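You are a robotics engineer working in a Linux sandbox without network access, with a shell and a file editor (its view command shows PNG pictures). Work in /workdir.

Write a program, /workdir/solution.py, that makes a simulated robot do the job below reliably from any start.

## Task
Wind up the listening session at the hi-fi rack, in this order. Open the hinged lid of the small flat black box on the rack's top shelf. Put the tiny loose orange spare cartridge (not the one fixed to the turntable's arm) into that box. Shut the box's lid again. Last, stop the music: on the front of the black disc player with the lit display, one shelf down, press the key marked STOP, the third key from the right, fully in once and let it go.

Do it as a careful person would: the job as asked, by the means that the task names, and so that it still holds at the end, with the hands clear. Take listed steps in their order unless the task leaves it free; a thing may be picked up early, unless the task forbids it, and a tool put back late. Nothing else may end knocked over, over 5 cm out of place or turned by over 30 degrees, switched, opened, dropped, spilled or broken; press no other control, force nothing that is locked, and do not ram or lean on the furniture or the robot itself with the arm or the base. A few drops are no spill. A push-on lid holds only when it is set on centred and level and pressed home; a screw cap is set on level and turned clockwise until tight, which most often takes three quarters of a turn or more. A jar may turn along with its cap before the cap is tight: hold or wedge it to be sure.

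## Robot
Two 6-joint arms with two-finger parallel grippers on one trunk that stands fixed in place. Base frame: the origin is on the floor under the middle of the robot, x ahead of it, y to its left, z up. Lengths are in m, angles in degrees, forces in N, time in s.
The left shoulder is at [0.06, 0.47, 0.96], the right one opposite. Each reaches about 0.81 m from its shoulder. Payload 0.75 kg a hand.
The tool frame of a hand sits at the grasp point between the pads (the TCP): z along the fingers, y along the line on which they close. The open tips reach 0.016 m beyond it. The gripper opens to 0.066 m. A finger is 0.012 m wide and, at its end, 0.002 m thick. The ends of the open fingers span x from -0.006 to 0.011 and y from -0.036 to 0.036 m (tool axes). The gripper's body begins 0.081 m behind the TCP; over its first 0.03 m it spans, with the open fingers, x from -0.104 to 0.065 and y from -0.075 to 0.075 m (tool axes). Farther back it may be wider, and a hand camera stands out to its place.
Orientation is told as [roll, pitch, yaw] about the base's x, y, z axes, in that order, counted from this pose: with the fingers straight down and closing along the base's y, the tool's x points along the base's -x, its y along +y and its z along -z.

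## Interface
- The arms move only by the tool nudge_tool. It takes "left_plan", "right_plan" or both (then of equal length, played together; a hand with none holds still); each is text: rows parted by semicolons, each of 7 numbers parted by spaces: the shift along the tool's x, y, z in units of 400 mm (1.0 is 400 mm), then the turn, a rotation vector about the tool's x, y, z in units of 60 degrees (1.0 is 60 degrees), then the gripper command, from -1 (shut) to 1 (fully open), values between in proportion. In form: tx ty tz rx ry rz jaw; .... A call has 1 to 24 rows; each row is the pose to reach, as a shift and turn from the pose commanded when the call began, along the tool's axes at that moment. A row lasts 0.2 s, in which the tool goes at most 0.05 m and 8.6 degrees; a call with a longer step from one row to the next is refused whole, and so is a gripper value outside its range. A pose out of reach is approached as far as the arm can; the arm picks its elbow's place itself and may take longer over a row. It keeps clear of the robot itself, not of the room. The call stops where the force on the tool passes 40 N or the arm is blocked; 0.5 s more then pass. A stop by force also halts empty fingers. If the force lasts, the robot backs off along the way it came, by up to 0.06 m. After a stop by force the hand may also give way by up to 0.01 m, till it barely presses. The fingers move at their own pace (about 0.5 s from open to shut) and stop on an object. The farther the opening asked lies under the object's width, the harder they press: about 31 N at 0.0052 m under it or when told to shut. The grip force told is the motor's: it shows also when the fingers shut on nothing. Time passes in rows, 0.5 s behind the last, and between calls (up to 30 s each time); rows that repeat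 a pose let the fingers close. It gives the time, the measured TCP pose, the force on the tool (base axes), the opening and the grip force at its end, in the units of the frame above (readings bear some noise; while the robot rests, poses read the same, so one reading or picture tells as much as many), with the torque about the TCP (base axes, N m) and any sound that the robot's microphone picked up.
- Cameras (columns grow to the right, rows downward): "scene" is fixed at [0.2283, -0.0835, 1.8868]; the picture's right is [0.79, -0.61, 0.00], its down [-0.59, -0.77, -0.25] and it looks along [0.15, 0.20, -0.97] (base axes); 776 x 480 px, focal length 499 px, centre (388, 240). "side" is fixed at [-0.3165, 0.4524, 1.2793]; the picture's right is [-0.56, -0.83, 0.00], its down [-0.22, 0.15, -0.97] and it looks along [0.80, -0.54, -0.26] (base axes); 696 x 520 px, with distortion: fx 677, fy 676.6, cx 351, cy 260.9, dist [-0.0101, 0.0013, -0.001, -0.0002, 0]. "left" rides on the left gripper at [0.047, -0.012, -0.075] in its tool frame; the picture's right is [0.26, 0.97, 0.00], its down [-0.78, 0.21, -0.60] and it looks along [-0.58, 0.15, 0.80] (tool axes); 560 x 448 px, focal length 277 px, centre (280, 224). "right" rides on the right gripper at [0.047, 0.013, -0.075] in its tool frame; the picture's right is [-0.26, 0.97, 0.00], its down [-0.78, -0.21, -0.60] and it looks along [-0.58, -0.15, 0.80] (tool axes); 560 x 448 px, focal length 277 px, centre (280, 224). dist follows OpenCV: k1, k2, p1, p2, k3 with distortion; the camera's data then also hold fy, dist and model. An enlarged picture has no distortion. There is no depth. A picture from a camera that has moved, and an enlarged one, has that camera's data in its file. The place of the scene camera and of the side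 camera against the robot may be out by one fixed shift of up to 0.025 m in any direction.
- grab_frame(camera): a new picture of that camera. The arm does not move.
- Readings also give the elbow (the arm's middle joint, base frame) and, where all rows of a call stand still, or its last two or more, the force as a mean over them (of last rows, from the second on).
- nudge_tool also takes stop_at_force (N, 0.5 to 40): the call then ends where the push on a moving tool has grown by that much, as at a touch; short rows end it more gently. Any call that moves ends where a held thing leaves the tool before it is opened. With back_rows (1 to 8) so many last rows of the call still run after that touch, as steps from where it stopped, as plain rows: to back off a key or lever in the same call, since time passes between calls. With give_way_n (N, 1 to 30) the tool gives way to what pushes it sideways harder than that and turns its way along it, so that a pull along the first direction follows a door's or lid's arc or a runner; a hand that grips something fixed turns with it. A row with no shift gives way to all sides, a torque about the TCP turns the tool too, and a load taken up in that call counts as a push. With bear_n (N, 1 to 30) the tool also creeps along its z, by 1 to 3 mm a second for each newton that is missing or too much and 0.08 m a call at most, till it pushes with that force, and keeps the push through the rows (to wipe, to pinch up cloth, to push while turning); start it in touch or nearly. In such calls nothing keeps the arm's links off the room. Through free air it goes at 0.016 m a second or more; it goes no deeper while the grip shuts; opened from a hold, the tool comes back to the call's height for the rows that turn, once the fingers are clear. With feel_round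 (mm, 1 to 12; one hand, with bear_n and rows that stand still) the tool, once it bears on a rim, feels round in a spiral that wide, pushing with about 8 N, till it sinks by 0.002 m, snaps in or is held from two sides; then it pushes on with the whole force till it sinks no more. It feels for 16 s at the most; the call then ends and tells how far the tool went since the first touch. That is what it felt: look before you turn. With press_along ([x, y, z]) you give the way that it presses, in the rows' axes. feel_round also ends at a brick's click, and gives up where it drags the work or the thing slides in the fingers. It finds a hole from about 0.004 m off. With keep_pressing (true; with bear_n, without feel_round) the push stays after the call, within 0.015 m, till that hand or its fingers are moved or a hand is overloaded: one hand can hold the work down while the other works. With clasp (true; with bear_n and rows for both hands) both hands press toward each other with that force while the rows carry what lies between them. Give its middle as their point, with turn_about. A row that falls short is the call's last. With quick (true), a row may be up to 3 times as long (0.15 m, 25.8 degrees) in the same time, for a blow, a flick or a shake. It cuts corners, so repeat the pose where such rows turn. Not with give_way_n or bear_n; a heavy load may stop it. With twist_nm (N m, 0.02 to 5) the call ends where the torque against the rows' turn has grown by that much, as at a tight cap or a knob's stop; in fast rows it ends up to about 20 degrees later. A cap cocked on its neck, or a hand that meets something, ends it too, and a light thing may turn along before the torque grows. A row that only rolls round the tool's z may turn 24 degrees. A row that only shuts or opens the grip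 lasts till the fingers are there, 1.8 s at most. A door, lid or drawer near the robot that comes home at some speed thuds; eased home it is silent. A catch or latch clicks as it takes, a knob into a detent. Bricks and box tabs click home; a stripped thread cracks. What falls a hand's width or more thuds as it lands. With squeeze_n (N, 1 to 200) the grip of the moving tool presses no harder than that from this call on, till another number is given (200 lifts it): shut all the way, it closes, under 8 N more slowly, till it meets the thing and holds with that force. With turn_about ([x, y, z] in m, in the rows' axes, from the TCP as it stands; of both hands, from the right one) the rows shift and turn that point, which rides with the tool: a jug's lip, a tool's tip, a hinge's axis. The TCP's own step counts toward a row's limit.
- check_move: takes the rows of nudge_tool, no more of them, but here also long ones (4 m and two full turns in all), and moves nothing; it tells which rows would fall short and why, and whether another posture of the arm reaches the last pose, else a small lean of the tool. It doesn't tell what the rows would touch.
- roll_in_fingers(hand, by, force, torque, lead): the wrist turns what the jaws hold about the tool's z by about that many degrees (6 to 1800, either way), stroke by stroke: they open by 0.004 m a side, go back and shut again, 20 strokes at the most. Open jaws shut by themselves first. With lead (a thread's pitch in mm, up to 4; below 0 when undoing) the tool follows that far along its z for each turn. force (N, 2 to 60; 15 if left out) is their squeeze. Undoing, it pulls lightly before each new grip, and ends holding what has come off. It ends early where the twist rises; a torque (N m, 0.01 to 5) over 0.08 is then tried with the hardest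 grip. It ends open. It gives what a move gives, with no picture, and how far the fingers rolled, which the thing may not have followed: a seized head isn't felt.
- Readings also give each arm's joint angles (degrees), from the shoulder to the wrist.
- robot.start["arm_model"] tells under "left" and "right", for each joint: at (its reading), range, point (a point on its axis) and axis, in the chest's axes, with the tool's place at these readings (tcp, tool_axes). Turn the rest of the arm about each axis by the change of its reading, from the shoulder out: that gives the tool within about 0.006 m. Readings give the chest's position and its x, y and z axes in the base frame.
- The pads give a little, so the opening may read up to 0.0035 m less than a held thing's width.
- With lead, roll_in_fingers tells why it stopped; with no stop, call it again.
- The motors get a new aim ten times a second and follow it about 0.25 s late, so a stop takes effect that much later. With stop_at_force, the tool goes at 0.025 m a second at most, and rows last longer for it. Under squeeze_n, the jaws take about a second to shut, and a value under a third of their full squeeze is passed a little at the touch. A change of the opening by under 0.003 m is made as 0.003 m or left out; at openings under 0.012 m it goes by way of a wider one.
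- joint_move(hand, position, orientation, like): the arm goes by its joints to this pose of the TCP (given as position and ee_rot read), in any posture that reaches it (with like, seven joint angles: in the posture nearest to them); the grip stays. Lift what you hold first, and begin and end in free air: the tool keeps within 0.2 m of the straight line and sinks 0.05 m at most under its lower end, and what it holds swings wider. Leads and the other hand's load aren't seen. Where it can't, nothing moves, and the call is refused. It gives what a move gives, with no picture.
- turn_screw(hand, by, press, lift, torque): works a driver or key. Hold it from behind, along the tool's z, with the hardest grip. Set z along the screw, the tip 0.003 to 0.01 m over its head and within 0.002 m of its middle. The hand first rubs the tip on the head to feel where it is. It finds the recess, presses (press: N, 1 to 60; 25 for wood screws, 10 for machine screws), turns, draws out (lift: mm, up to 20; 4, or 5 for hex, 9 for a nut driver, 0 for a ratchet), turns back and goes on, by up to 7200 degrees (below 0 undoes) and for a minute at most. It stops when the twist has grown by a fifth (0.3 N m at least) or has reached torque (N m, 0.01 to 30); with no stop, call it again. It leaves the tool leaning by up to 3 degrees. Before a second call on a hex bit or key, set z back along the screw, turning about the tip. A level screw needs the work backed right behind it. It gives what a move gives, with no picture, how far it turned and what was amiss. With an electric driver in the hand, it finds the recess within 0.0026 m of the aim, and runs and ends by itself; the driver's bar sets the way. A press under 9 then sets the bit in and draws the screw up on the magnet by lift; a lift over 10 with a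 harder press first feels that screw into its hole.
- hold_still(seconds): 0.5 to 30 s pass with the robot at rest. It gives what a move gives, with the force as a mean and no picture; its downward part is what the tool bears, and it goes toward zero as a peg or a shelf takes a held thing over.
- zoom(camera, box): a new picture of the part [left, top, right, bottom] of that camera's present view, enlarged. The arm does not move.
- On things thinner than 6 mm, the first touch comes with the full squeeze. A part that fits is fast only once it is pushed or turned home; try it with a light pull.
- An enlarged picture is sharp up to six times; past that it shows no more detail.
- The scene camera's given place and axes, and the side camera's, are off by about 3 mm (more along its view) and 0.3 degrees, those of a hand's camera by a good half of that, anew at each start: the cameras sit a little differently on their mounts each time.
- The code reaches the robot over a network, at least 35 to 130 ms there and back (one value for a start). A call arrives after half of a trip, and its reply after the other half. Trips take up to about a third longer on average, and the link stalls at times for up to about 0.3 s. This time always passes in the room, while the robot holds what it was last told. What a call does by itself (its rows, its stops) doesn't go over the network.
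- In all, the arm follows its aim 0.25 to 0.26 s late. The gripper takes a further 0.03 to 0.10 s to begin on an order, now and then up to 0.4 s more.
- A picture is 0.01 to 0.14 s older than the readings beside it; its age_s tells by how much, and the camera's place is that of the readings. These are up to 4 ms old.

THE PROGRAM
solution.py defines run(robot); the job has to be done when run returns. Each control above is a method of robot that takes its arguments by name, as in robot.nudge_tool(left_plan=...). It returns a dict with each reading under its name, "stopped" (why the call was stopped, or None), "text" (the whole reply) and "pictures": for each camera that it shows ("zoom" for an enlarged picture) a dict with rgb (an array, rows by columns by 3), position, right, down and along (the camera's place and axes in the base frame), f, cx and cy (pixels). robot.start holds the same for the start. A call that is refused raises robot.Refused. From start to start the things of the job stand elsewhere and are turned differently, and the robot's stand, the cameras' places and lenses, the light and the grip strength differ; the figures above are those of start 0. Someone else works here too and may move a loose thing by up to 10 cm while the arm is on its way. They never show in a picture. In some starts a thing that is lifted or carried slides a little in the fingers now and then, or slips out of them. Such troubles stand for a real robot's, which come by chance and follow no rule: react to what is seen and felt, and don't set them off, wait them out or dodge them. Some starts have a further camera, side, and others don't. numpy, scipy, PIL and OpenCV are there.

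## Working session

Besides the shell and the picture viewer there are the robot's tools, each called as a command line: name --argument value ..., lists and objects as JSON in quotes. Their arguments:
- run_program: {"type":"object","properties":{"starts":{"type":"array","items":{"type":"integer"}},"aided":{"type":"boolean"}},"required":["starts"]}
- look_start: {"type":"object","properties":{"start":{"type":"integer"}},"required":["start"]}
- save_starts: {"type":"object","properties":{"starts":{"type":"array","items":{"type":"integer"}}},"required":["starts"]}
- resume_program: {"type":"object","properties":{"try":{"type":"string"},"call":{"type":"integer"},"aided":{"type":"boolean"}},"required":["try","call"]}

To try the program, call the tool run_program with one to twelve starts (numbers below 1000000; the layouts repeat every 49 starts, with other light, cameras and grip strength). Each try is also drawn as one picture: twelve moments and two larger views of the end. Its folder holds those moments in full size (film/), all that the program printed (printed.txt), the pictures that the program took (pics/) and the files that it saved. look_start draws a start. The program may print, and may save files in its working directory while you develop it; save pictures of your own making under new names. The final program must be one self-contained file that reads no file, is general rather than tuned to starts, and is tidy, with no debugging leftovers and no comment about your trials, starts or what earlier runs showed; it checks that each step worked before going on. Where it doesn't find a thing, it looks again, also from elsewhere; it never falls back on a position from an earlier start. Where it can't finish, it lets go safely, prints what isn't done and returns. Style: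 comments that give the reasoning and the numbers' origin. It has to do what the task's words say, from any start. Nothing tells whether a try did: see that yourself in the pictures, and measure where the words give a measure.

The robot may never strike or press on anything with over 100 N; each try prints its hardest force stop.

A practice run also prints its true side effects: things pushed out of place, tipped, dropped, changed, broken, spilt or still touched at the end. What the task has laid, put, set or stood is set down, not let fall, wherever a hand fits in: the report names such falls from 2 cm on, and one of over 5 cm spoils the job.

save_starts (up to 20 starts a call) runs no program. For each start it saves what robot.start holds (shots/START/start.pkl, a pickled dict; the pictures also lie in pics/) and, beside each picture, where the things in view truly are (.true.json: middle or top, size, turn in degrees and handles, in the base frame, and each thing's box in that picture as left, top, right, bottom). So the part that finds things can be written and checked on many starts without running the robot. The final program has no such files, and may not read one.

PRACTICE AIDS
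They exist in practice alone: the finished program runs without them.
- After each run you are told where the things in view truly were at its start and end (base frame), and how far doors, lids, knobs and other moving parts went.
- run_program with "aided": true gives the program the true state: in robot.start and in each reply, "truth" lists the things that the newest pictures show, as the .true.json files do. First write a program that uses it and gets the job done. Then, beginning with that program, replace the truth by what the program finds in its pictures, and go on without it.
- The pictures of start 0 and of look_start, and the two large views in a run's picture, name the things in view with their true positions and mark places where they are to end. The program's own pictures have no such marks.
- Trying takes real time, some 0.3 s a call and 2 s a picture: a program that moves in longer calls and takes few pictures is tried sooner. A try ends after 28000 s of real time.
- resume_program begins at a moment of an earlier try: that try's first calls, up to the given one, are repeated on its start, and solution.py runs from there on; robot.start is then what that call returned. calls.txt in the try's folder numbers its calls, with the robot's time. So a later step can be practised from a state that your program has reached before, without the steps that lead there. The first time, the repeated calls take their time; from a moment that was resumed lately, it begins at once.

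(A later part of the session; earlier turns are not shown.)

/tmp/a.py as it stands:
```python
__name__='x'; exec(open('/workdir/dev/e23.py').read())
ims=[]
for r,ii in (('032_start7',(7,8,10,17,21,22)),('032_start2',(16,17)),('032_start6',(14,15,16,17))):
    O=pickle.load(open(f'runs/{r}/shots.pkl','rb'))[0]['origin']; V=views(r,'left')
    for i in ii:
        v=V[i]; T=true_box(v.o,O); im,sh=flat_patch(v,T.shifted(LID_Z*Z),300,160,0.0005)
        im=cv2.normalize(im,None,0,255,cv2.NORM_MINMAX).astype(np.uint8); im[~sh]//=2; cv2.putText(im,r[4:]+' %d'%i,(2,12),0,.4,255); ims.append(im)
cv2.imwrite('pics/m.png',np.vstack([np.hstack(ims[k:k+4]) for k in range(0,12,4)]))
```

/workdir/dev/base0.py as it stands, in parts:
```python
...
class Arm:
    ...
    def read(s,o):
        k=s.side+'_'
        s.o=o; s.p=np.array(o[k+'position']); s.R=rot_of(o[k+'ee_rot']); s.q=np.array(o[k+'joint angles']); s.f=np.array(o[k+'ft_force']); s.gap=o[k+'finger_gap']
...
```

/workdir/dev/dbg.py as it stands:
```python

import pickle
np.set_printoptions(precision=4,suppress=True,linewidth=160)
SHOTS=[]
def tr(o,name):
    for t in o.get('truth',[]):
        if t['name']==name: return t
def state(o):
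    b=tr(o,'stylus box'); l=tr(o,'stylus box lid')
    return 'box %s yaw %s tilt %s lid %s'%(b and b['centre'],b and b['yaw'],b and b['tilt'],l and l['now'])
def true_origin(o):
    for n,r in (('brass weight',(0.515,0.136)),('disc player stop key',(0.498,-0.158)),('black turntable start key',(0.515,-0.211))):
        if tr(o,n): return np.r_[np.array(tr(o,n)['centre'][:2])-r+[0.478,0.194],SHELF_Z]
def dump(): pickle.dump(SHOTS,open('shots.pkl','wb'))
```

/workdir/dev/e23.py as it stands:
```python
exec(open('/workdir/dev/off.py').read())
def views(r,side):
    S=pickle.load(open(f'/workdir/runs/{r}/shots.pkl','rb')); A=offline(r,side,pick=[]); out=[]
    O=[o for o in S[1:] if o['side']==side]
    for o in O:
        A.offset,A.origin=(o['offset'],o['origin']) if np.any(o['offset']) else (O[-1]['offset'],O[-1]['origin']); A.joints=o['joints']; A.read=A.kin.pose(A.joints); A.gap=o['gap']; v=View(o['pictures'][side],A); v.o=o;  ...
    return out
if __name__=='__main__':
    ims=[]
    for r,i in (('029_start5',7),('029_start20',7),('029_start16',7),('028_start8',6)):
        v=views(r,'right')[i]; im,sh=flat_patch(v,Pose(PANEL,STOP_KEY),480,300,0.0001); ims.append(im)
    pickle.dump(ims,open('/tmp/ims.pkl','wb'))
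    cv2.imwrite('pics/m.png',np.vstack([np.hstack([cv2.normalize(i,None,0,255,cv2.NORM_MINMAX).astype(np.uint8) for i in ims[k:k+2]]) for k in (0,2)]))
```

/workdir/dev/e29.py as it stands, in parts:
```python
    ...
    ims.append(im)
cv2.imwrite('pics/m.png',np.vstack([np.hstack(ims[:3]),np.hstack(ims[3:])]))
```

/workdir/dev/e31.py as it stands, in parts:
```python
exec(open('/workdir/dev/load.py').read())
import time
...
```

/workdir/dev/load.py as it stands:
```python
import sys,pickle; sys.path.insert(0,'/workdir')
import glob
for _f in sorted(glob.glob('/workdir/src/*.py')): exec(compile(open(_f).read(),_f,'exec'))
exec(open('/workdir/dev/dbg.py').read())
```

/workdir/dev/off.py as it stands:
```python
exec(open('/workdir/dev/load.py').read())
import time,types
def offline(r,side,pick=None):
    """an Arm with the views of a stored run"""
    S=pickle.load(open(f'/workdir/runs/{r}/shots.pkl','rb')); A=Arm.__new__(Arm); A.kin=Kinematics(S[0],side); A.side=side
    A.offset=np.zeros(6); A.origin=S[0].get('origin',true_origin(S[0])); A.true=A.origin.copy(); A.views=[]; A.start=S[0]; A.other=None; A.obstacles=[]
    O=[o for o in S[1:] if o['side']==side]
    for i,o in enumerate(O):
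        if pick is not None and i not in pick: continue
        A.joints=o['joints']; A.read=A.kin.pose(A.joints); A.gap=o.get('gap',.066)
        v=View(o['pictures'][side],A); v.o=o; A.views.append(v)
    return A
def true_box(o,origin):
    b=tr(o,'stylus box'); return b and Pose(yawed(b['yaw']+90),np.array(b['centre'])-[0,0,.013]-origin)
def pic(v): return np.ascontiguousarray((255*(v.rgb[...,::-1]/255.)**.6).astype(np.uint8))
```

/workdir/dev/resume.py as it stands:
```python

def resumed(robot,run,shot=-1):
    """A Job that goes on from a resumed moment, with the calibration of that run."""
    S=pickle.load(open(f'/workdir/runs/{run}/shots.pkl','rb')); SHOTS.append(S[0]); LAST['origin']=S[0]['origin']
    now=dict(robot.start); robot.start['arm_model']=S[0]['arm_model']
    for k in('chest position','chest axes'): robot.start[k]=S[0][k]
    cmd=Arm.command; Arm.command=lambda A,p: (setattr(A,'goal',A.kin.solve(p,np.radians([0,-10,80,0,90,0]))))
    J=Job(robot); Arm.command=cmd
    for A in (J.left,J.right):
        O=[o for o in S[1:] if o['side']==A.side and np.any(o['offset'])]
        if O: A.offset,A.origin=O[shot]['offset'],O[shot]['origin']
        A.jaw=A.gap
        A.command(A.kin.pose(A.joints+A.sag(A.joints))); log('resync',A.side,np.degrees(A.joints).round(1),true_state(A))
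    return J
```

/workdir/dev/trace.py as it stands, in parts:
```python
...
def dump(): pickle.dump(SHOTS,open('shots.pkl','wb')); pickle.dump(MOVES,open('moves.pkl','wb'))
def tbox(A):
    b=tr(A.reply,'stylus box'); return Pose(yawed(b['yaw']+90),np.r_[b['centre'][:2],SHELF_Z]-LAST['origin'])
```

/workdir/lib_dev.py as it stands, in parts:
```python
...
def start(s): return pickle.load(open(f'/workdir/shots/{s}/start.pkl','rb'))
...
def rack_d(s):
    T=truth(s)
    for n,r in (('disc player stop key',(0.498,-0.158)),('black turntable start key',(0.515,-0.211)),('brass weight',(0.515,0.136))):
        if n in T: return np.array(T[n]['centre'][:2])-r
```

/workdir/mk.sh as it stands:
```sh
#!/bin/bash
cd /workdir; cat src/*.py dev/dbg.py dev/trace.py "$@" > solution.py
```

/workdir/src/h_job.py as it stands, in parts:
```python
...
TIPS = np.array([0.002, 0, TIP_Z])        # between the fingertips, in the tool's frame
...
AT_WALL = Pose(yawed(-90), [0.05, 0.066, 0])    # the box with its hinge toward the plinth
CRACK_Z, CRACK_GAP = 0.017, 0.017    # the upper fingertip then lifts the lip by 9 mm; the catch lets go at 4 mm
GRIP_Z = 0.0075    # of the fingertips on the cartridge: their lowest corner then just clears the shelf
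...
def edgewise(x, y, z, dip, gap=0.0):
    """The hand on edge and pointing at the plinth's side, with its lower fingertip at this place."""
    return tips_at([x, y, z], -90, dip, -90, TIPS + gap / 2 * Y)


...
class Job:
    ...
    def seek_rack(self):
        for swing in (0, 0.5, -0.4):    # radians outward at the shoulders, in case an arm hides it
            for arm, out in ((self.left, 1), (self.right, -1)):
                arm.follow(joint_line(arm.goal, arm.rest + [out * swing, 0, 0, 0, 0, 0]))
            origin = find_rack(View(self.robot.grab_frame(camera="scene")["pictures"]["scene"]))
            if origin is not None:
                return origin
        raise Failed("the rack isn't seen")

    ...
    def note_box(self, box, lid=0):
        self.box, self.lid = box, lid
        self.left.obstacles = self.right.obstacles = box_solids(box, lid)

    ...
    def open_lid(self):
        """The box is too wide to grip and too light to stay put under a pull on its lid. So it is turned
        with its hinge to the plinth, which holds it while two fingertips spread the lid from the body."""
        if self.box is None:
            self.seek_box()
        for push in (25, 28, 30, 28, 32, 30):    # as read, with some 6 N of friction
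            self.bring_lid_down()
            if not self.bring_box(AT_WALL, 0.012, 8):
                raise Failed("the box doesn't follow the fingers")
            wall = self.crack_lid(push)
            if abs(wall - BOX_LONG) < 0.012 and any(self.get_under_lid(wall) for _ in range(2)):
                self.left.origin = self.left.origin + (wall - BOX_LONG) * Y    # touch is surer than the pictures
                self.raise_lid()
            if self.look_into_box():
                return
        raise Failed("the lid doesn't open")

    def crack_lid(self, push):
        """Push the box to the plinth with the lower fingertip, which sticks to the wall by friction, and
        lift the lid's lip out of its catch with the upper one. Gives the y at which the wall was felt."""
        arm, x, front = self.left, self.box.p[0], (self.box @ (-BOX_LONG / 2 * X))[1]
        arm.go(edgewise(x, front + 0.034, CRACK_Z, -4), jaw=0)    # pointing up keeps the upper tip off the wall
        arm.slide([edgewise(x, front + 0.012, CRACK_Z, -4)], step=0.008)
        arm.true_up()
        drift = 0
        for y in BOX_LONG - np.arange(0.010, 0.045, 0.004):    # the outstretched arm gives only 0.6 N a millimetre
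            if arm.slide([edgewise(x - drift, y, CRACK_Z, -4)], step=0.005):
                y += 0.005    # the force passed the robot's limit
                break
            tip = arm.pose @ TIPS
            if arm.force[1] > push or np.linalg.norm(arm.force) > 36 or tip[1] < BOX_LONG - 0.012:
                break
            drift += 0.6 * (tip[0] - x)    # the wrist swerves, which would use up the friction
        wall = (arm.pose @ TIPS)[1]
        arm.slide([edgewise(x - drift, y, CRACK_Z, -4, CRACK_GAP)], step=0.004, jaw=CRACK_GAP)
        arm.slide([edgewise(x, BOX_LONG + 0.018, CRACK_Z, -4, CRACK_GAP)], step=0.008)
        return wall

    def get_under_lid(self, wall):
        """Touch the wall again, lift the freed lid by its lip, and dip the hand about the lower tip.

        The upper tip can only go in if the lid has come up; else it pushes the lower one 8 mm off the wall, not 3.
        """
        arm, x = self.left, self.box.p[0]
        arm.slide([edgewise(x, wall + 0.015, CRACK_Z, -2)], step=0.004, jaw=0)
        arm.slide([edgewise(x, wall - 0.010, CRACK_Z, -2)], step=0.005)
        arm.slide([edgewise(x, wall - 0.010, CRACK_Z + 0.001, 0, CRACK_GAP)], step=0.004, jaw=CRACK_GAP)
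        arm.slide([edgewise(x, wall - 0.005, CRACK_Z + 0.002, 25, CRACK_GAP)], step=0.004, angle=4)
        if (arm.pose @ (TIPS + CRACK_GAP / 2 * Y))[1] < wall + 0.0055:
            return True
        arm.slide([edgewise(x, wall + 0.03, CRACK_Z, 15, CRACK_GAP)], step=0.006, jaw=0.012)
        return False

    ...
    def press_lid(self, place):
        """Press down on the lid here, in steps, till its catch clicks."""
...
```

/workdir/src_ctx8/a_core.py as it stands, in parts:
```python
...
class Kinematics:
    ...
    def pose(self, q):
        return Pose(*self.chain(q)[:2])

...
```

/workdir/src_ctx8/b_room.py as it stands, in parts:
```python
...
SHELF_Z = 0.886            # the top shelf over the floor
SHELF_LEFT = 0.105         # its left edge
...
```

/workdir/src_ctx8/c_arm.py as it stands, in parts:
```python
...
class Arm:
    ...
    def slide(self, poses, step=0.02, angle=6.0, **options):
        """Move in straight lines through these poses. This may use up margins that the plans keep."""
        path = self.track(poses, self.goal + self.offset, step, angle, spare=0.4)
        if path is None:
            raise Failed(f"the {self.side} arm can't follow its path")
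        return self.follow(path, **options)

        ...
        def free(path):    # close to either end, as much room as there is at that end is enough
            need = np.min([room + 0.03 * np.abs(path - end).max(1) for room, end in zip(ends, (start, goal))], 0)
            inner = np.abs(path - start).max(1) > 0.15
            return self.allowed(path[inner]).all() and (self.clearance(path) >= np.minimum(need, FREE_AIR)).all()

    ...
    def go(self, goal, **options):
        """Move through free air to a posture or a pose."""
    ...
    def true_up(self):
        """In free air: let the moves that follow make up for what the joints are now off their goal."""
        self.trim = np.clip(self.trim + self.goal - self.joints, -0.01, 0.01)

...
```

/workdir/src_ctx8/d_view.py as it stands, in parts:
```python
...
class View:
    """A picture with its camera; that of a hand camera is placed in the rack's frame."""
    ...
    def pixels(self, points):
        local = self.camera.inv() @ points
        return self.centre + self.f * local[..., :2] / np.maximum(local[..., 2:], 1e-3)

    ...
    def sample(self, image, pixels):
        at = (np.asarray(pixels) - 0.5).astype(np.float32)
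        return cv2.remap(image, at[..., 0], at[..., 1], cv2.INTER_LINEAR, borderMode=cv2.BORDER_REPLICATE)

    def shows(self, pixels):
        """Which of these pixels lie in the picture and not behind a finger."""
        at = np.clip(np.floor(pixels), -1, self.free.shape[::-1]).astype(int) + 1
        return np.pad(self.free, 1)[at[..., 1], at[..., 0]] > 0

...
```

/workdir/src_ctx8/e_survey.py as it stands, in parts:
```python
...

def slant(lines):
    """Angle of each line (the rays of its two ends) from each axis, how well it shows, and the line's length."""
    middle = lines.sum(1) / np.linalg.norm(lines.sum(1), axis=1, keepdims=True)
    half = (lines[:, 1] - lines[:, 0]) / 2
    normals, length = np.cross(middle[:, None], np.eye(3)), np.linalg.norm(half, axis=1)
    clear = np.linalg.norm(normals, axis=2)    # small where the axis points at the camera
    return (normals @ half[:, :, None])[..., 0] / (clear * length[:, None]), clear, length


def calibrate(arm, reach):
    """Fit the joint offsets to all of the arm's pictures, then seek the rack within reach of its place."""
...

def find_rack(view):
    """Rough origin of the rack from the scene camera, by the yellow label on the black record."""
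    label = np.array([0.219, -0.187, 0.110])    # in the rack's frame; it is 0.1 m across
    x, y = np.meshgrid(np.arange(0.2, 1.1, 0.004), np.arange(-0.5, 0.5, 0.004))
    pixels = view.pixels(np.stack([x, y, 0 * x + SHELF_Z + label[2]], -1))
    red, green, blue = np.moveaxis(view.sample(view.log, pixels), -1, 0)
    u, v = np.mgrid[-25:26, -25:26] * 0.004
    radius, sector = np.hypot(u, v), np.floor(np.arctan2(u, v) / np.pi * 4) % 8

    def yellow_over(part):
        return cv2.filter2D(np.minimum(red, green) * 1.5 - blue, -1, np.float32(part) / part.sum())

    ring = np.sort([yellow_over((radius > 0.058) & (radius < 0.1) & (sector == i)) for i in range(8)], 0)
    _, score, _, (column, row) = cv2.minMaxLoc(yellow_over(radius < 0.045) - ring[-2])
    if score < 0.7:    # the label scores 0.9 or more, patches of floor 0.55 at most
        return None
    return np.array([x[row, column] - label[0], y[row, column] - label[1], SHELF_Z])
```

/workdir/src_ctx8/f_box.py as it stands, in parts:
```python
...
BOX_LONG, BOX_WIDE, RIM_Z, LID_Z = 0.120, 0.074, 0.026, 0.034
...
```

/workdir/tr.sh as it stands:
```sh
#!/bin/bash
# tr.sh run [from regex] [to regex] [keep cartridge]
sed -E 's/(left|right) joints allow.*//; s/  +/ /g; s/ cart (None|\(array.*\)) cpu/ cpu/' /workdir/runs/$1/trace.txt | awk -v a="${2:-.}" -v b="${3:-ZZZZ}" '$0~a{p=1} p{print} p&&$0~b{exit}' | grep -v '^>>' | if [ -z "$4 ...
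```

```bash
cd /workdir; cat > dev/e35.py <<'E'
exec(open('/workdir/dev/off.py').read())
import os
rng=np.random.default_rng(0); pick=eval(sys.argv[1]); bad=0; n=0
for r in sorted(os.listdir('runs')):
    if r[:3] not in ('034','038','049','050','032') or r=='050_start15': continue
    A=offline(r,'left',pick); A.origin=A.true+np.r_[rng.uniform(-.12,.12,2),0]; t=time.time()
    s=calibrate(A,0.16); e=(A.origin-A.true)*1000; n+=1; bad+=np.abs(e).max()>25
    print(r[4:],e.round(),round(s,2),end=' | ')
print('\n',pick,n,bad,time.time()-t)
E
export OMP_NUM_THREADS=1 OPENBLAS_NUM_THREADS=1; (python3 dev/e35.py "[0,1,3]" > /tmp/o1.txt 2>&1 & python3 dev/e35.py "[0,1]" > /tmp/o2.txt 2>&1; wait); cat /tmp/o1.txt /tmp/o2.txt;  ./tr.sh 050_start12 'crack_lid' 'get_under_lid False' | cut -c1-110
```

```text
start1 [ -0.  -8. -10.] 0.36 | start10 [-92.  -5.  -3.] 0.24 | start13 [ 7. -0. -4.] 0.26 | start2 [ 7. -3. -4.] 0.45 | start6 [ 5. 10. -2.] 0.61 | start7 [-3. -1. -5.] 0.45 | start18 [-1.  4. -3.] 0.37 | start21 [ 1.  2. -4.] 0.32 | start24 [-2.  6. -1.] 0.4 | start5 [-3. -4. -6.] 0.82 | start6 [-85.  12.  -0.] 0.41 | start7 [-2. -3. -5.] 0.5 | start18 [-1.  5. -2.] 0.41 | start21 [ 2.  0. -5.] 0.31 | start5 [-3. -4. -7.] 0.78 | start7 [-0. -2. -7.] 0.6 | start16 [ 10. 112.  -9.] 0.49 | start20 [ 0.  7. -3.] 0.46 | start22 [-8.  9. -2.] 0.3 | start4 [ -2. -10.  -2.] 0.63 | start5 [-3. -3. -6.] 0.8 | start8 [10.  9.  4.] 0.49 | start11 [ 15. 116.  -7.] 0.36 | start12 [-0.  9. -2.] 0.55 | start14 [-0. -1. -7.] 0.48 | start17 [-11.  -9.  -7.] 0.37 | start19 [  0. -10. -10.] 0.25 | start20 [ 0.  8. -3.] 0.27 | start23 [ 8.  0. -1.] 0.47 | 
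 [0, 1, 3] 29 4 0.49393320083618164
start1 [-1. -4. -9.] 0.22 | start10 [-136.   -6.   -4.] 0.25 | start13 [ 7. 81. -5.] 0.18 | start2 [  6. -19.  -4.] 0.26 | start6 [-3. 10.  3.] 0.46 | start7 [ -0.  -2. -10.] 0.21 | start18 [-1.  4. -3.] 0.29 | start21 [-0. -4. -3.] 0.18 | start24 [-3. -8. -9.] 0.12 | start5 [-1. -3. -9.] 0.56 | start6 [-87.  10.   3.] 0.42 | start7 [ -0.  -3. -10.] 0.35 | start18 [-1.  4. -2.] 0.28 | start21 [-2. 82. -0.] 0.18 | start5 [-3. -2. -5.] 0.64 | start7 [  0.  -3. -10.] 0.39 | start16 [ 9. 76. -9.] 0.4 | start20 [ -2. -19.   0.] 0.17 | start22 [-5.  1. -4.] 0.29 | start4 [-11. -11.  -8.] 0.51 | start5 [-2. -2. -7.] 0.55 | start8 [9. 9. 5.] 0.32 | start11 [14. 88. -6.] 0.26 | start12 [ 7.  8. -5.] 0.4 | start14 [-1. 85. -6.] 0.19 | start17 [-12.  -8.  -6.] 0.23 | start19 [ -1. -41. -10.] 0.17 | start20 [  7. -25.  -6.] 0.16 | start23 [11.  3. -4.] 0.24 | 
 [0, 1] 29 9 0.35255956649780273
crack_lid:1000 l n23 t132 tip 52 161 18 h-89 d-3 g0 f -12 -3 6 | box 57 63 13 y-93 t0 lid -0.0 
crack_lid:1001 l n4 t133 tip 52 138 14 h-89 d-3 g0 f 15 4 -8 | box 57 63 13 y-93 t0 lid -0.0 
crack_lid:1005 l n7 t135 tip 54 121 15 h-89 d-4 g0 f 12 12 -10 | box 60 60 13 y-90 t0 lid -0.0 
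crack_lid:1005 l n2 t136 tip 54 120 15 h-89 d-4 g0 f 11 13 -10 | box 61 60 13 y-90 t0 lid -0.0 
crack_lid:1005 l n2 t137 tip 54 120 15 h-88 d-4 g0 f 14 18 -10 | box 61 60 13 y-90 t0 lid -0.0 
crack_lid:1005 l n2 t138 tip 55 120 15 h-88 d-4 g0 f 12 21 -10 | box 61 60 13 y-90 t0 lid -0.0 
crack_lid:1005 l n2 t139 tip 55 120 15 h-87 d-4 g0 f 12 23 -10 | box 62 60 13 y-90 t0 lid -0.0 
crack_lid:1005 l n2 t140 tip 55 120 15 h-87 d-4 g0 f 11 27 -10 | box 62 60 13 y-90 t1 lid -0.0 
crack_lid:1013 l n4 t141 tip 57 121 20 h-86 d-4 g17 f 16 26 -13 | box 62 60 17 y-90 t0 lid 0.0 
crack_lid:1014 l n8 t144 tip 52 139 27 h-90 d-4 g17 f -14 -3 6 | box 57 61 13 y-90 t0 lid -0.0 
<< crack_lid 0.11998114122806681 box [52. 67. 0.] -93 lid 0 cpu 0.3
get_under:1023 l n4 t145 tip 53 136 18 h-89 d-2 g0 f 5 1 2 | box 57 61 13 y-90 t0 lid -0.0 
get_under:1024 l n7 t147 tip 54 121 16 h-89 d-2 g0 f 13 11 -9 | box 58 60 13 y-90 t0 lid -0.0 
get_under:1025 l n4 t148 tip 55 121 20 h-88 d0 g17 f 19 11 -13 | box 58 60 17 y-90 t0 lid 0.0 
get_under:1026 l n8 t150 tip 55 126 21 h-89 d25 g16 f -1 9 -8 | box 58 60 17 y-90 t2 lid 0.0 
get_under:1029 l n8 t153 tip 53 147 29 h-90 d15 g12 f -13 -2 3 | box 58 60 13 y-90 t0 lid -0.0 
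<< get_under_lid False box [52. 67. 0.] -93 lid 0 cpu 0.1
```

```bash
cd /workdir; grep -E " 13[0-3]\.[0-9] s" runs/050_start12/calls.txt; cat > dev/p9.py <<'E'
def push(J,x,z,dip,force):
    arm=J.left
    arm.go(edgewise(x,.16,z,dip),jaw=0); arm.slide([edgewise(x, .134, z, dip)], step=0.008); arm.true_up(); drift=0
    for y in BOX_LONG - np.arange(0.010, 0.045, 0.004):
        if arm.slide([edgewise(x - drift, y, z, dip)], step=0.005): y+=.005; break
        tip = arm.pose @ TIPS
        if arm.force[1] > force or np.linalg.norm(arm.force) > 36: break
        drift += 0.6 * (tip[0] - x)
    return x-drift,y
def trial(J,dip,force,z=CRACK_Z,gaps=(.021,.026,.031)):
    A=J.left; x0=tbox(A).p[0]-.003; x0=min(x0,.056); x,y=push(J,x0,z,dip,force); t0=A.pose@TIPS*1000; s='dip %d F%d z%d: tip %.1f %.1f f%d t%d |'%(dip,force,z*1000,t0[1],t0[2],A.force[1],tr(A.reply,'stylus box')['tilt'])
    for g in gaps:
        stop=A.slide([edgewise(x,y,z,dip,.017)],step=.004,jaw=g); t=A.pose@(TIPS+A.gap/2*Y)*1000-t0; b=tr(A.reply,'stylus box')
        s+=' g%.1f low %+.1f %+.1f box z%d t%d lid %.1f%s;'%(A.gap*1000,t[1],t[2],round((b['centre'][2]-SHELF_Z)*1000),b['tilt'],tr(A.reply,'stylus box lid')['now'],' STOP' if stop else '')
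        if A.gap>.0185: break
    A.slide([edgewise(x0,BOX_LONG+.018,z,dip,.017)],step=.008,jaw=A.gap); lid=tr(A.reply,'stylus box lid')['now']; s+=' => %.1f'%lid
    if lid>1:
        J.note_box(tbox(A),4); J.press_lid([J.box.p[0],SHELF_LEFT-.010]); s+=' shut %.1f'%tr(A.reply,'stylus box lid')['now']
    print(s); J.note_box(tbox(A),0)
def run(robot):
    try:
        J=resumed(robot,RUN); J.note_box(tbox(J.left),0)
        for a in TRIALS: trial(J,*a)
    finally: dump()
E
echo "RUN='050_start12'; TRIALS=[(d,26) for d in (-3,-5,-7,-9,-11,-3,-5,-7,-9,-11)]" > /tmp/a.py; ./mk.sh dev/resume.py dev/p9.py /tmp/a.py
```

```text
71 131.9 s nudge_tool
72 133.2 s nudge_tool
```

resume_program --try "050_start12" --call 71 --aided true

```text
start 12: the program ran to its end; ended at 362 s after 151 calls; force stops 0; side effects: stylus box was pushed out of place; picture: runs/052_start12/film.png
truly, at the start (base frame, m): stylus box lid middle [0.501, 0.258, 0.916], turned to -0.0 degrees (shut 0.0, open 105.0); spare cartridge middle [0.451, -0.172, 0.893], turned 161.0 degrees; stylus box middle [0.502, 0.258, 0.899], turned -86.0 degrees; disc player stop key middle [0.498, -0.158, 0.701], slid to -0.0 (shut 0.0, open 0.002); black turntable speed key middle [0.515, -0.171, 0.98], slid to -0.0 (shut 0.0, open 0.002); brass weight middle [0.515, 0.136, 0.986], turned -90.0 degrees; black turntable start key middle [0.515, -0.211, 0.98], slid to -0.0 (shut 0.0, open 0.002); turntable lid middle [0.671, -0.046, 1.028], turned to -0.0 degrees (shut 0.0, open 75.0); record middle [0.69, 0.004, 0.995], turned -90.0 degrees; black turntable platter middle [0.69, 0.004, 0.981], turned to -0.0 degrees (shut 0.0, open 360.0); fir cone middle [0.54, 0.035, 0.791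], turned -86.0 degrees; fir cone middle [0.55, -0.14, 0.789], turned -88.0 degrees; black turntable middle [0.677, -0.046, 0.952], turned -90.0 degrees
truly, at the end (base frame, m): stylus box lid middle [0.534, 0.255, 0.916], turned to -0.0 degrees (shut 0.0, open 105.0); spare cartridge middle [0.451, -0.172, 0.893], turned 161.0 degrees; stylus box middle [0.534, 0.254, 0.899], turned 180.0 degrees; disc player stop key middle [0.498, -0.158, 0.701], slid to -0.0 (shut 0.0, open 0.002); brass weight middle [0.515, 0.136, 0.986], turned -90.0 degrees; disc player power key middle [0.498, 0.135, 0.675], slid to -0.0 (shut 0.0, open 0.002); fir cone middle [0.54, 0.035, 0.791], turned -86.0 degrees; disc tray middle [0.591, 0.075, 0.726], slid to 0.0 (shut 0.0, open 0.15); black turntable platter middle [0.69, 0.004, 0.981], turned to 0.0 degrees (shut 0.0, open 360.0); record middle [0.69, 0.004, 0.995], turned -90.0 degrees; black turntable middle [0.677, -0.046, 0.952], turned -90.0 degrees; turntable lid middle [0.671, -0.046, 1.028], turned to -0.0 degrees (shut 0.0, open 75.0); disc player open key middle [0.498, -0.03, 0.701], slid to -0.0 (shut 0.0, open 0.002); black turntable start key middle [0.515, -0.211, 0.98], slid to -0.0 (shut 0.0, open 0.002)
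truly, parts that move: stylus box lid turns from 0 (shut) to 105 (open) degrees: -0 at the start, -0 to 6.2 on the way, -0 at the end; disc player stop key slides from 0 (shut) to 2 (open) mm: -0 at the start, -0 to -0 on the way, -0 at the end; black turntable speed key slides from 0 (shut) to 2 (open) mm: -0 at the start, -0 to -0 on the way, -0 at the end; black turntable start key slides from 0 (shut) to 2 (open) mm: -0 at the start, -0 to -0 on the way, -0 at the end; turntable lid turns from 0 (shut) to 75 (open) degrees: -0 at the start, -0 to -0 on the way, -0 at the end; black turntable platter turns from 0 (shut) to 360 (open) degrees: -0 at the start, -0 to -0 on the way, 0 at the end; disc tray slides from 0 (shut) to 150 (open) mm: 0 at the start, 0 to 0 on the way, 0 at the end; disc player open key slides from 0 (shut) to 2 (open) mm: -0 at the start, -0 to -0 on the way, -0 at the end
dip -3 F26 z17: tip 120.3 15.3 f28 t1 | g21.1 low +0.4 -4.6 box z14 t0 lid 3.0; => 3.9 shut -0.0
dip -5 F26 z17: tip 120.2 15.3 f27 t1 | g20.8 low -0.1 -2.4 box z15 t2 lid 4.6; => 3.3 shut -0.0
dip -7 F26 z17: tip 120.1 14.9 f27 t1 | g19.5 low -0.4 -2.8 box z15 t2 lid 0.1; => -0.0
dip -9 F26 z17: tip 119.8 14.1 f28 t1 | g20.5 low -0.2 -2.2 box z15 t2 lid -0.0; => -0.0
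dip -11 F26 z17: tip 120.1 14.9 f26 t1 | g20.5 low -0.3 -1.5 box z15 t2 lid -0.0; => -0.0
dip -3 F26 z17: tip 120.2 15.2 f26 t1 | g20.2 low -0.6 -2.2 box z15 t2 lid 4.1; => 6.2 shut -0.0
dip -5 F26 z17: tip 120.0 15.1 f27 t1 | g21.1 low -0.1 -3.6 box z15 t2 lid 4.0; => 3.2 shut -0.0
dip -7 F26 z17: tip 119.8 14.8 f26 t1 | g20.8 low -0.1 -2.3 box z15 t2 lid 2.6; => 2.6 shut -0.0
dip -9 F26 z17: tip 119.7 14.6 f27 t1 | g20.5 low -0.1 -1.9 box z15 t2 lid -0.0; => -0.0
dip -11 F26 z17: tip 120.1 15.6 f26 t0 | g20.8 low +0.1 -1.0 box z14 t1 lid -0.0; => -0.0
```

```bash
cd /workdir; sed -i 's/if A.gap>.0185: break/if A.gap>gaps[0]-.0025: break/' dev/p9.py; echo "RUN='050_start14'; G=(.023,.028,.033); TRIALS=[(d,f,z,G) for f,z in ((26,.017),(26,.020),(20,.017)) for d in (0,-2,-4,-6)]" > /tmp/a.py; ./mk.sh dev/resume.py dev/p9.py /tmp/a.py
```

```text
(no output)
```

resume_program --try "050_start14" --call 61 --aided true

```text
start 14: the program ran to its end; ended at 388 s after 167 calls; force stops 0; side effects: stylus box was pushed out of place; picture: runs/053_start14/film.png
truly, at the start (base frame, m): stylus box lid middle [0.49, 0.259, 0.916], turned to -0.0 degrees (shut 0.0, open 105.0); spare cartridge middle [0.457, -0.08, 0.893], turned -90.0 degrees; stylus box middle [0.491, 0.259, 0.899], turned -97.0 degrees; disc player stop key middle [0.498, -0.158, 0.701], slid to -0.0 (shut 0.0, open 0.002); brass weight middle [0.515, 0.136, 0.986], turned -90.0 degrees; black turntable start key middle [0.515, -0.211, 0.98], slid to -0.0 (shut 0.0, open 0.002); black turntable speed key middle [0.515, -0.171, 0.98], slid to -0.0 (shut 0.0, open 0.002); fir cone middle [0.551, -0.778, 0.967], turned -96.0 degrees
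truly, at the end (base frame, m): stylus box lid middle [0.54, 0.255, 0.916], turned to -0.0 degrees (shut 0.0, open 105.0); spare cartridge middle [0.457, -0.08, 0.893], turned -90.0 degrees; stylus box middle [0.54, 0.254, 0.899], turned -180.0 degrees; disc player stop key middle [0.498, -0.158, 0.701], slid to -0.0 (shut 0.0, open 0.002); brass weight middle [0.515, 0.136, 0.986], turned -90.0 degrees; disc player power key middle [0.498, 0.135, 0.675], slid to -0.0 (shut 0.0, open 0.002); fir cone middle [0.54, 0.035, 0.791], turned -86.0 degrees; disc tray middle [0.591, 0.075, 0.726], slid to 0.0 (shut 0.0, open 0.15); black turntable platter middle [0.69, 0.004, 0.981], turned to 0.0 degrees (shut 0.0, open 360.0); record middle [0.69, 0.004, 0.995], turned -90.0 degrees; black turntable middle [0.677, -0.046, 0.952], turned -90.0 degrees; disc player open key middle [0.498, -0.03, 0.701], slid to -0.0 (shut 0.0, open 0.002); turntable lid middle [0.671, -0.046, 1.028], turned to -0.0 degrees (shut 0.0, open 75.0); black turntable start key middle [0.515, -0.211, 0.98], slid to -0.0 (shut 0.0, open 0.002)
truly, parts that move: stylus box lid turns from 0 (shut) to 105 (open) degrees: -0 at the start, -0 to 7.6 on the way, -0 at the end; disc player stop key slides from 0 (shut) to 2 (open) mm: -0 at the start, -0 to -0 on the way, -0 at the end; black turntable start key slides from 0 (shut) to 2 (open) mm: -0 at the start, -0 to -0 on the way, -0 at the end; black turntable speed key slides from 0 (shut) to 2 (open) mm: -0 at the start, -0 to -0 on the way, -0 at the end; disc player power key slides from 0 (shut) to 2 (open) mm: -0 at the start, -0 to -0 on the way, -0 at the end; disc tray slides from 0 (shut) to 150 (open) mm: 0 at the start, 0 to 0 on the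 way, 0 at the end; black turntable platter turns from 0 (shut) to 360 (open) degrees: -0 at the start, -0 to -0 on the way, 0 at the end; disc player open key slides from 0 (shut) to 2 (open) mm: -0 at the start, -0 to -0 on the way, -0 at the end
dip 0 F26 z17: tip 118.1 15.8 f28 t1 | g22.6 low +0.4 -9.9 box z15 t1 lid 0.0; => -0.0
dip -2 F26 z17: tip 118.1 15.3 f27 t1 | g22.6 low +0.0 -1.8 box z15 t2 lid 4.4; => 7.6 shut -0.0
dip -4 F26 z17: tip 118.0 15.2 f28 t1 | g22.9 low +0.2 -3.0 box z14 t2 lid 4.6; => 3.3 shut -0.0
dip -6 F26 z17: tip 117.9 15.4 f27 t1 | g22.4 low -0.3 -2.5 box z15 t2 lid 4.4; => 2.7 shut -0.0
dip 0 F26 z20: tip 118.1 16.3 f26 t1 | g21.3 low +0.2 -9.8 box z15 t0 lid 0.0; => -0.0
dip -2 F26 z20: tip 117.8 17.7 f29 t1 | g22.6 low +0.3 -2.0 box z15 t2 lid 5.4; => 7.6 shut -0.0
dip -4 F26 z20: tip 118.0 18.4 f26 t1 | g23.4 low -0.1 -6.8 box z16 t1 lid 3.6; => 3.0 shut -0.0
dip -6 F26 z20: tip 118.0 18.2 f29 t1 | g22.6 low -0.3 -3.2 box z15 t3 lid 5.2; => 2.6 shut -0.0
dip 0 F20 z17: tip 118.2 15.2 f20 t0 | g22.6 low +0.5 -5.5 box z21 t4 lid -0.0; => -0.0
dip -2 F20 z17: tip 118.0 14.9 f23 t1 | g21.3 low -0.7 -9.9 box z15 t1 lid 0.0; => -0.0
dip -4 F20 z17: tip 118.1 12.8 f20 t1 | g21.8 low -0.8 -8.3 box z17 t3 lid 0.0; => -0.0
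dip -6 F20 z17: tip 117.9 11.8 f21 t1 | g21.1 low -1.1 -6.9 box z19 t5 lid 0.1; => -0.0
```

```bash
cd /workdir; python3 - <<'E'
s=open('src/h_job.py').read()
s=s.replace('''        for push in (25, 28, 30, 28, 32, 30):    # as read, with some 6 N of friction
''','''        # A stiff catch needs more push (N, as read) for the friction to hold. The pitch works from -2 to -6 degrees.
        for push, dip in ((26, -4), (29, -4), (32, -3), (32, -5.5), (32, -2), (33, -4), (33, -7)):
''')
s=s.replace("wall = self.crack_lid(push)","wall = self.crack_lid(push, dip)").replace("def crack_lid(self, push):","def crack_lid(self, push, dip):")
a=s.index("    def crack_lid"); b=s.index("    def get_under_lid")
t=s[a:b].replace("CRACK_Z, -4","CRACK_Z, dip")
t=t.replace('''        arm.slide([edgewise(x - drift, y, CRACK_Z, dip, CRACK_GAP)], step=0.004, jaw=CRACK_GAP)
''','''        for gap in (0.023, 0.028, 0.033):    # the further the jaws are sent, the harder they spread
            arm.slide([edgewise(x - drift, y, CRACK_Z, dip, CRACK_GAP)], step=0.004, jaw=gap)
            if arm.gap > 0.0205:    # 7 mm to the lip, 4 mm till the catch lets go, and the rest for slip
                break
''')
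s=s[:a]+t+s[b:]
s=s.replace("CRACK_Z, CRACK_GAP = 0.017, 0.017    # the upper fingertip then lifts the lip by 9 mm; the catch lets go at 4 mm","CRACK_Z, CRACK_GAP = 0.017, 0.017    # of the fingertips on the front wall; the upper one then lifts the lip by 9 mm")
open('src/h_job.py','w').write(s)
E
cat > dev/e36.py <<'E'
exec(open('/workdir/dev/load.py').read())
from lib_dev import start, rack_d
ims=[]
for n in range(30):
    v=View(start(n)['pictures']['scene']); O=np.r_[rack_d(n)+[.478,.194],.886]
    y,x=np.meshgrid(np.arange(.16,-.34,-.002),np.arange(.32,-.08,-.002))
    im=v.sample(v.rgb,v.pixels(O+np.stack([x,y,0*x+.108],-1))); im=np.ascontiguousarray(im[...,::-1]*v.shows(v.pixels(O+np.stack([x,y,0*x+.108],-1)))[...,None]); cv2.putText(im,str(n),(3,14),0,.5,(0,255,0)); ims.append(im)
cv2.imwrite('pics/m.png',np.vstack([np.hstack(ims[i:i+6]) for i in range(0,30,6)]))
print(tr(pickle.load(open('runs/050_start20/shots.pkl','rb'))[0],'brass weight'))
E
python3 dev/e36.py
```

```text
{'name': 'brass weight', 'centre': [0.415, 0.236, 0.986], 'size': [0.043, 0.043, 0.04], 'yaw': -90.0, 'tilt': 0, 'foot_top_z': [0.966, 1.006]}
```

View /workdir/pics/m.png

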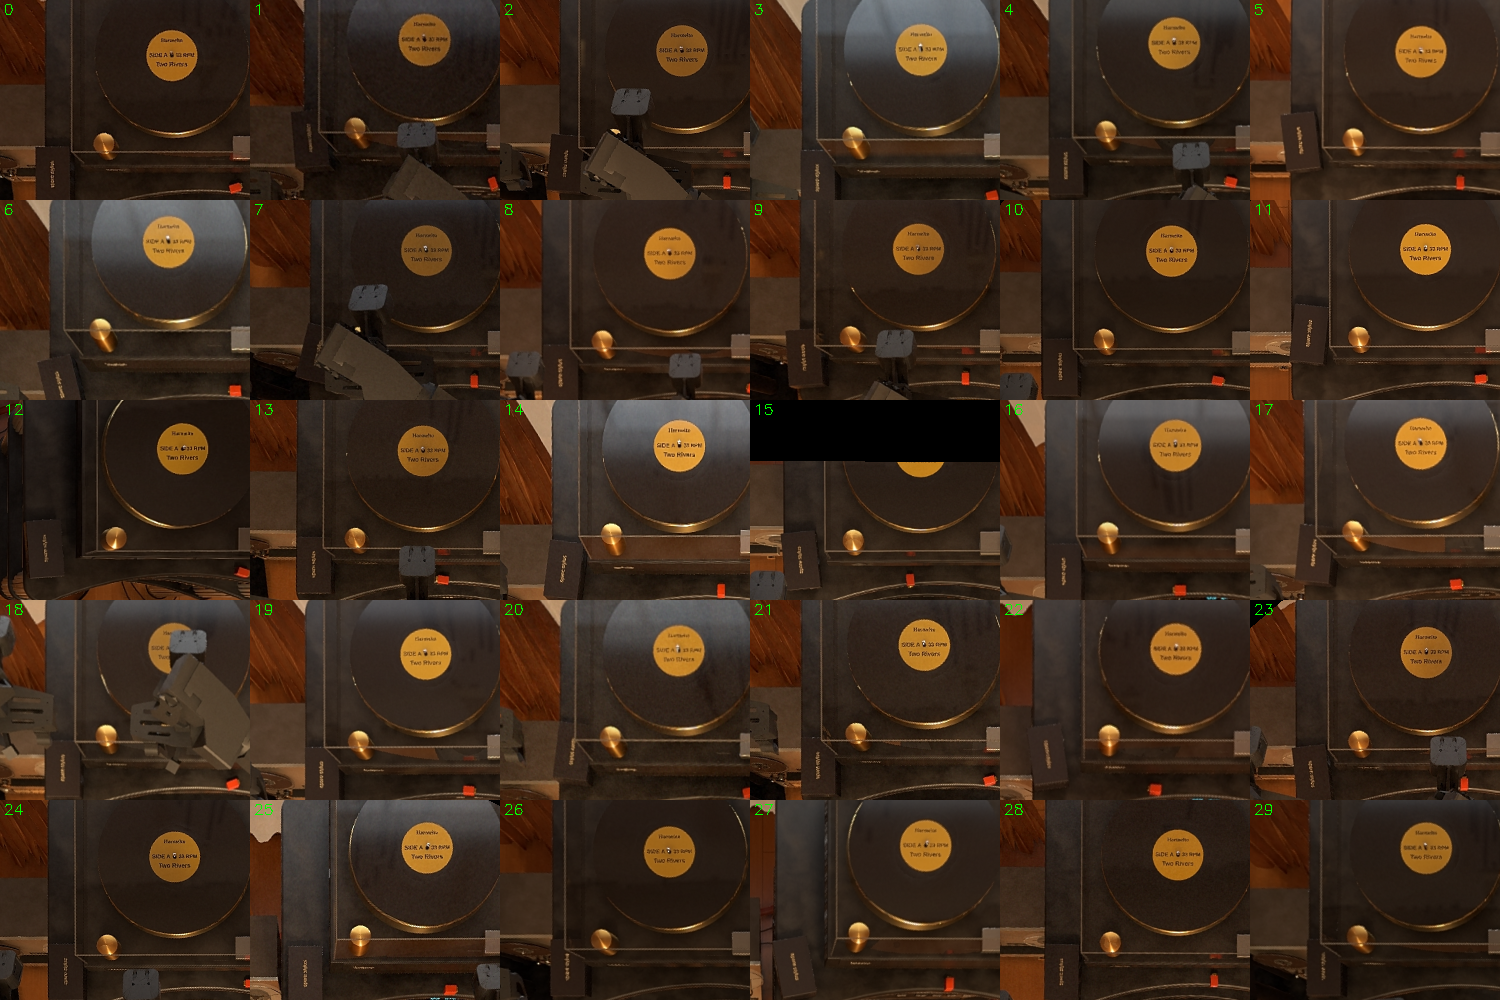

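```bash
cd /workdir; python3 - <<'E'
s=open('src/e_survey.py').read()
s=s[:s.index('def find_rack')]+'''def find_rack(view):
    """Rough origin of the rack from the scene camera, by the yellow discs that it shows on the black turntable."""
    x, y = np.meshgrid(np.arange(0.1, 0.8, 0.004), np.arange(-0.2, 0.55, 0.004))
    u, v = np.mgrid[-25:26, -25:26] * 0.004
    radius, sector = np.hypot(u, v), np.floor(np.arctan2(u, v) / np.pi * 4) % 8
    score = 0
    for place, size in RACK_DISCS:
        pixels = view.pixels(np.stack([x, y, 0 * x + SHELF_Z], -1) + place)
        red, green, blue = np.moveaxis(view.sample(view.log, pixels), -1, 0)
        shown = np.float32(view.shows(pixels))
        yellow = (np.minimum(red, green) * 1.5 - blue) * shown

        def mean(image, part):
            return cv2.filter2D(image, -1, np.float32(part) / part.sum())

        parts = [radius < 0.9 * size] + [(radius > size + 0.008) & (radius < 2 * size) & (sector == i) for i in range(8)]
        disc, *ring = (mean(yellow, part) / (mean(shown, part) + 1e-3) for part in parts)
        score = score + (disc - np.sort(ring, 0)[-2]) * np.minimum(mean(shown, parts[0]) * 3, 1)
    _, best, _, (column, row) = cv2.minMaxLoc(score)
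    view.score = best
    return np.array([x[row, column], y[row, column], SHELF_Z]) if best > 0.0 else None
'''
s=s.replace('''

def slant(lines):''','''# The record's label and the top of the brass weight: middle and radius.
RACK_DISCS = [((0.219, -0.187, 0.110), 0.050), ((0.040, -0.058, 0.120), 0.0215)]


def slant(lines):''',1)
open('src/e_survey.py','w').write(s)
E
cat > dev/e34.py <<'E'
exec(open('/workdir/dev/load.py').read())
from lib_dev import start, rack_d
def wipe(v,O,place,r):
    m=np.zeros(v.free.shape,np.uint8); u=v.pixels(O+place); k=v.f*r/np.linalg.norm(O+place-v.camera.p); cv2.circle(m,tuple(u.astype(int).tolist()),int(k),1,-1); v.free[m>0]=0
for mode in ('all','nolabel','noweight','none'):
    out=[]
    for n in range(30):
        v=View(start(n)['pictures']['scene']); O=np.r_[rack_d(n)+[.478,.194],.886]
        if mode in('nolabel','none'): wipe(v,O,RACK_DISCS[0][0],.08)
        if mode in('noweight','none'): wipe(v,O,RACK_DISCS[1][0],.06)
        o=find_rack(v); out.append('%d:%.2f(%d,%d)'%(n,v.score,*((o-O)[:2]*1000)))
    print(mode,*out)
E
python3 dev/e34.py
```

```text
all 0:2.09(-9,6) 1:1.67(10,-3) 2:0.78(-9,-9) 3:1.66(-9,0) 4:1.97(6,-3) 5:2.09(0,8) 6:1.78(8,8) 7:0.82(-9,2) 8:2.13(-5,6) 9:1.96(0,8) 10:2.19(-1,6) 11:2.27(2,-1) 12:2.22(2,-9) 13:2.01(0,4) 14:1.62(-1,-9) 15:2.18(-9,8) 16:1.80(4,0) 17:1.93(2,0) 18:1.34(8,4) 19:2.10(-11,-5) 20:1.97(-5,-9) 21:2.13(12,0) 22:2.10(-3,-1) 23:1.97(-7,0) 24:1.97(-11,0) 25:1.73(-3,0) 26:2.16(-3,4) 27:2.14(8,2) 28:2.30(-5,-3) 29:2.09(0,-7)
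nolabel 0:0.88(-9,6) 1:0.75(10,-3) 2:0.50(-153,314) 3:0.77(-17,4) 4:0.85(2,0) 5:0.83(0,8) 6:0.86(8,8) 7:0.50(-153,282) 8:0.85(-13,6) 9:0.84(0,8) 10:0.90(-1,6) 11:0.88(2,-1) 12:0.84(-1,-5) 13:0.92(0,4) 14:0.71(-13,-13) 15:0.87(-1,12) 16:0.76(0,0) 17:0.76(2,0) 18:0.86(0,0) 19:1.04(-203,322) 20:0.81(-5,-9) 21:0.90(-183,340) 22:0.85(-3,2) 23:0.89(-7,0) 24:0.89(-11,0) 25:0.76(-7,0) 26:0.82(-3,4) 27:0.81(4,6) 28:0.90(-5,-3) 29:0.86(-171,276)
noweight 0:1.21(-9,2) 1:0.99(18,0) 2:0.92(-1,-17) 3:1.01(-1,4) 4:1.15(10,0) 5:1.26(-3,8) 6:0.93(12,8) 7:0.94(-1,-5) 8:1.29(-5,10) 9:1.14(0,16) 10:1.30(-1,2) 11:1.39(-1,-1) 12:1.42(6,-13) 13:1.09(-3,4) 14:1.01(2,-9) 15:1.40(-9,8) 16:1.07(4,-3) 17:1.25(10,4) 18:0.49(8,8) 19:1.34(-7,-5) 20:1.16(-1,-9) 21:1.24(12,0) 22:1.30(0,-1) 23:1.08(-3,0) 24:1.08(-11,-3) 25:1.05(0,-3) 26:1.35(-3,8) 27:1.35(8,-1) 28:1.41(-9,-7) 29:1.28(4,-3)
none 0:0.64(-97,170) 1:0.66(-209,304) 2:0.50(-153,314) 3:0.47(-9,300) 4:0.43(-378,204) 5:0.46(-183,-223) 6:0.41(-107,-247) 7:0.50(-153,282) 8:0.46(-197,-394) 9:0.49(-327,404) 10:0.52(-153,234) 11:0.38(-129,-382) 12:0.35(46,-37) 13:0.47(-227,-316) 14:0.43(-253,-382) 15:0.41(-153,136) 16:0.43(-207,-247) 17:0.51(-181,-159) 18:0.45(-207,292) 19:1.04(-203,322) 20:0.58(-209,-209) 21:0.90(-183,340) 22:0.43(-219,-241) 23:0.55(-231,-183) 24:0.59(-155,368) 25:0.41(-203,-119) 26:0.39(-179,-207) 27:0.51(-179,-157) 28:0.39(-229,332) 29:0.86(-171,276)
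```

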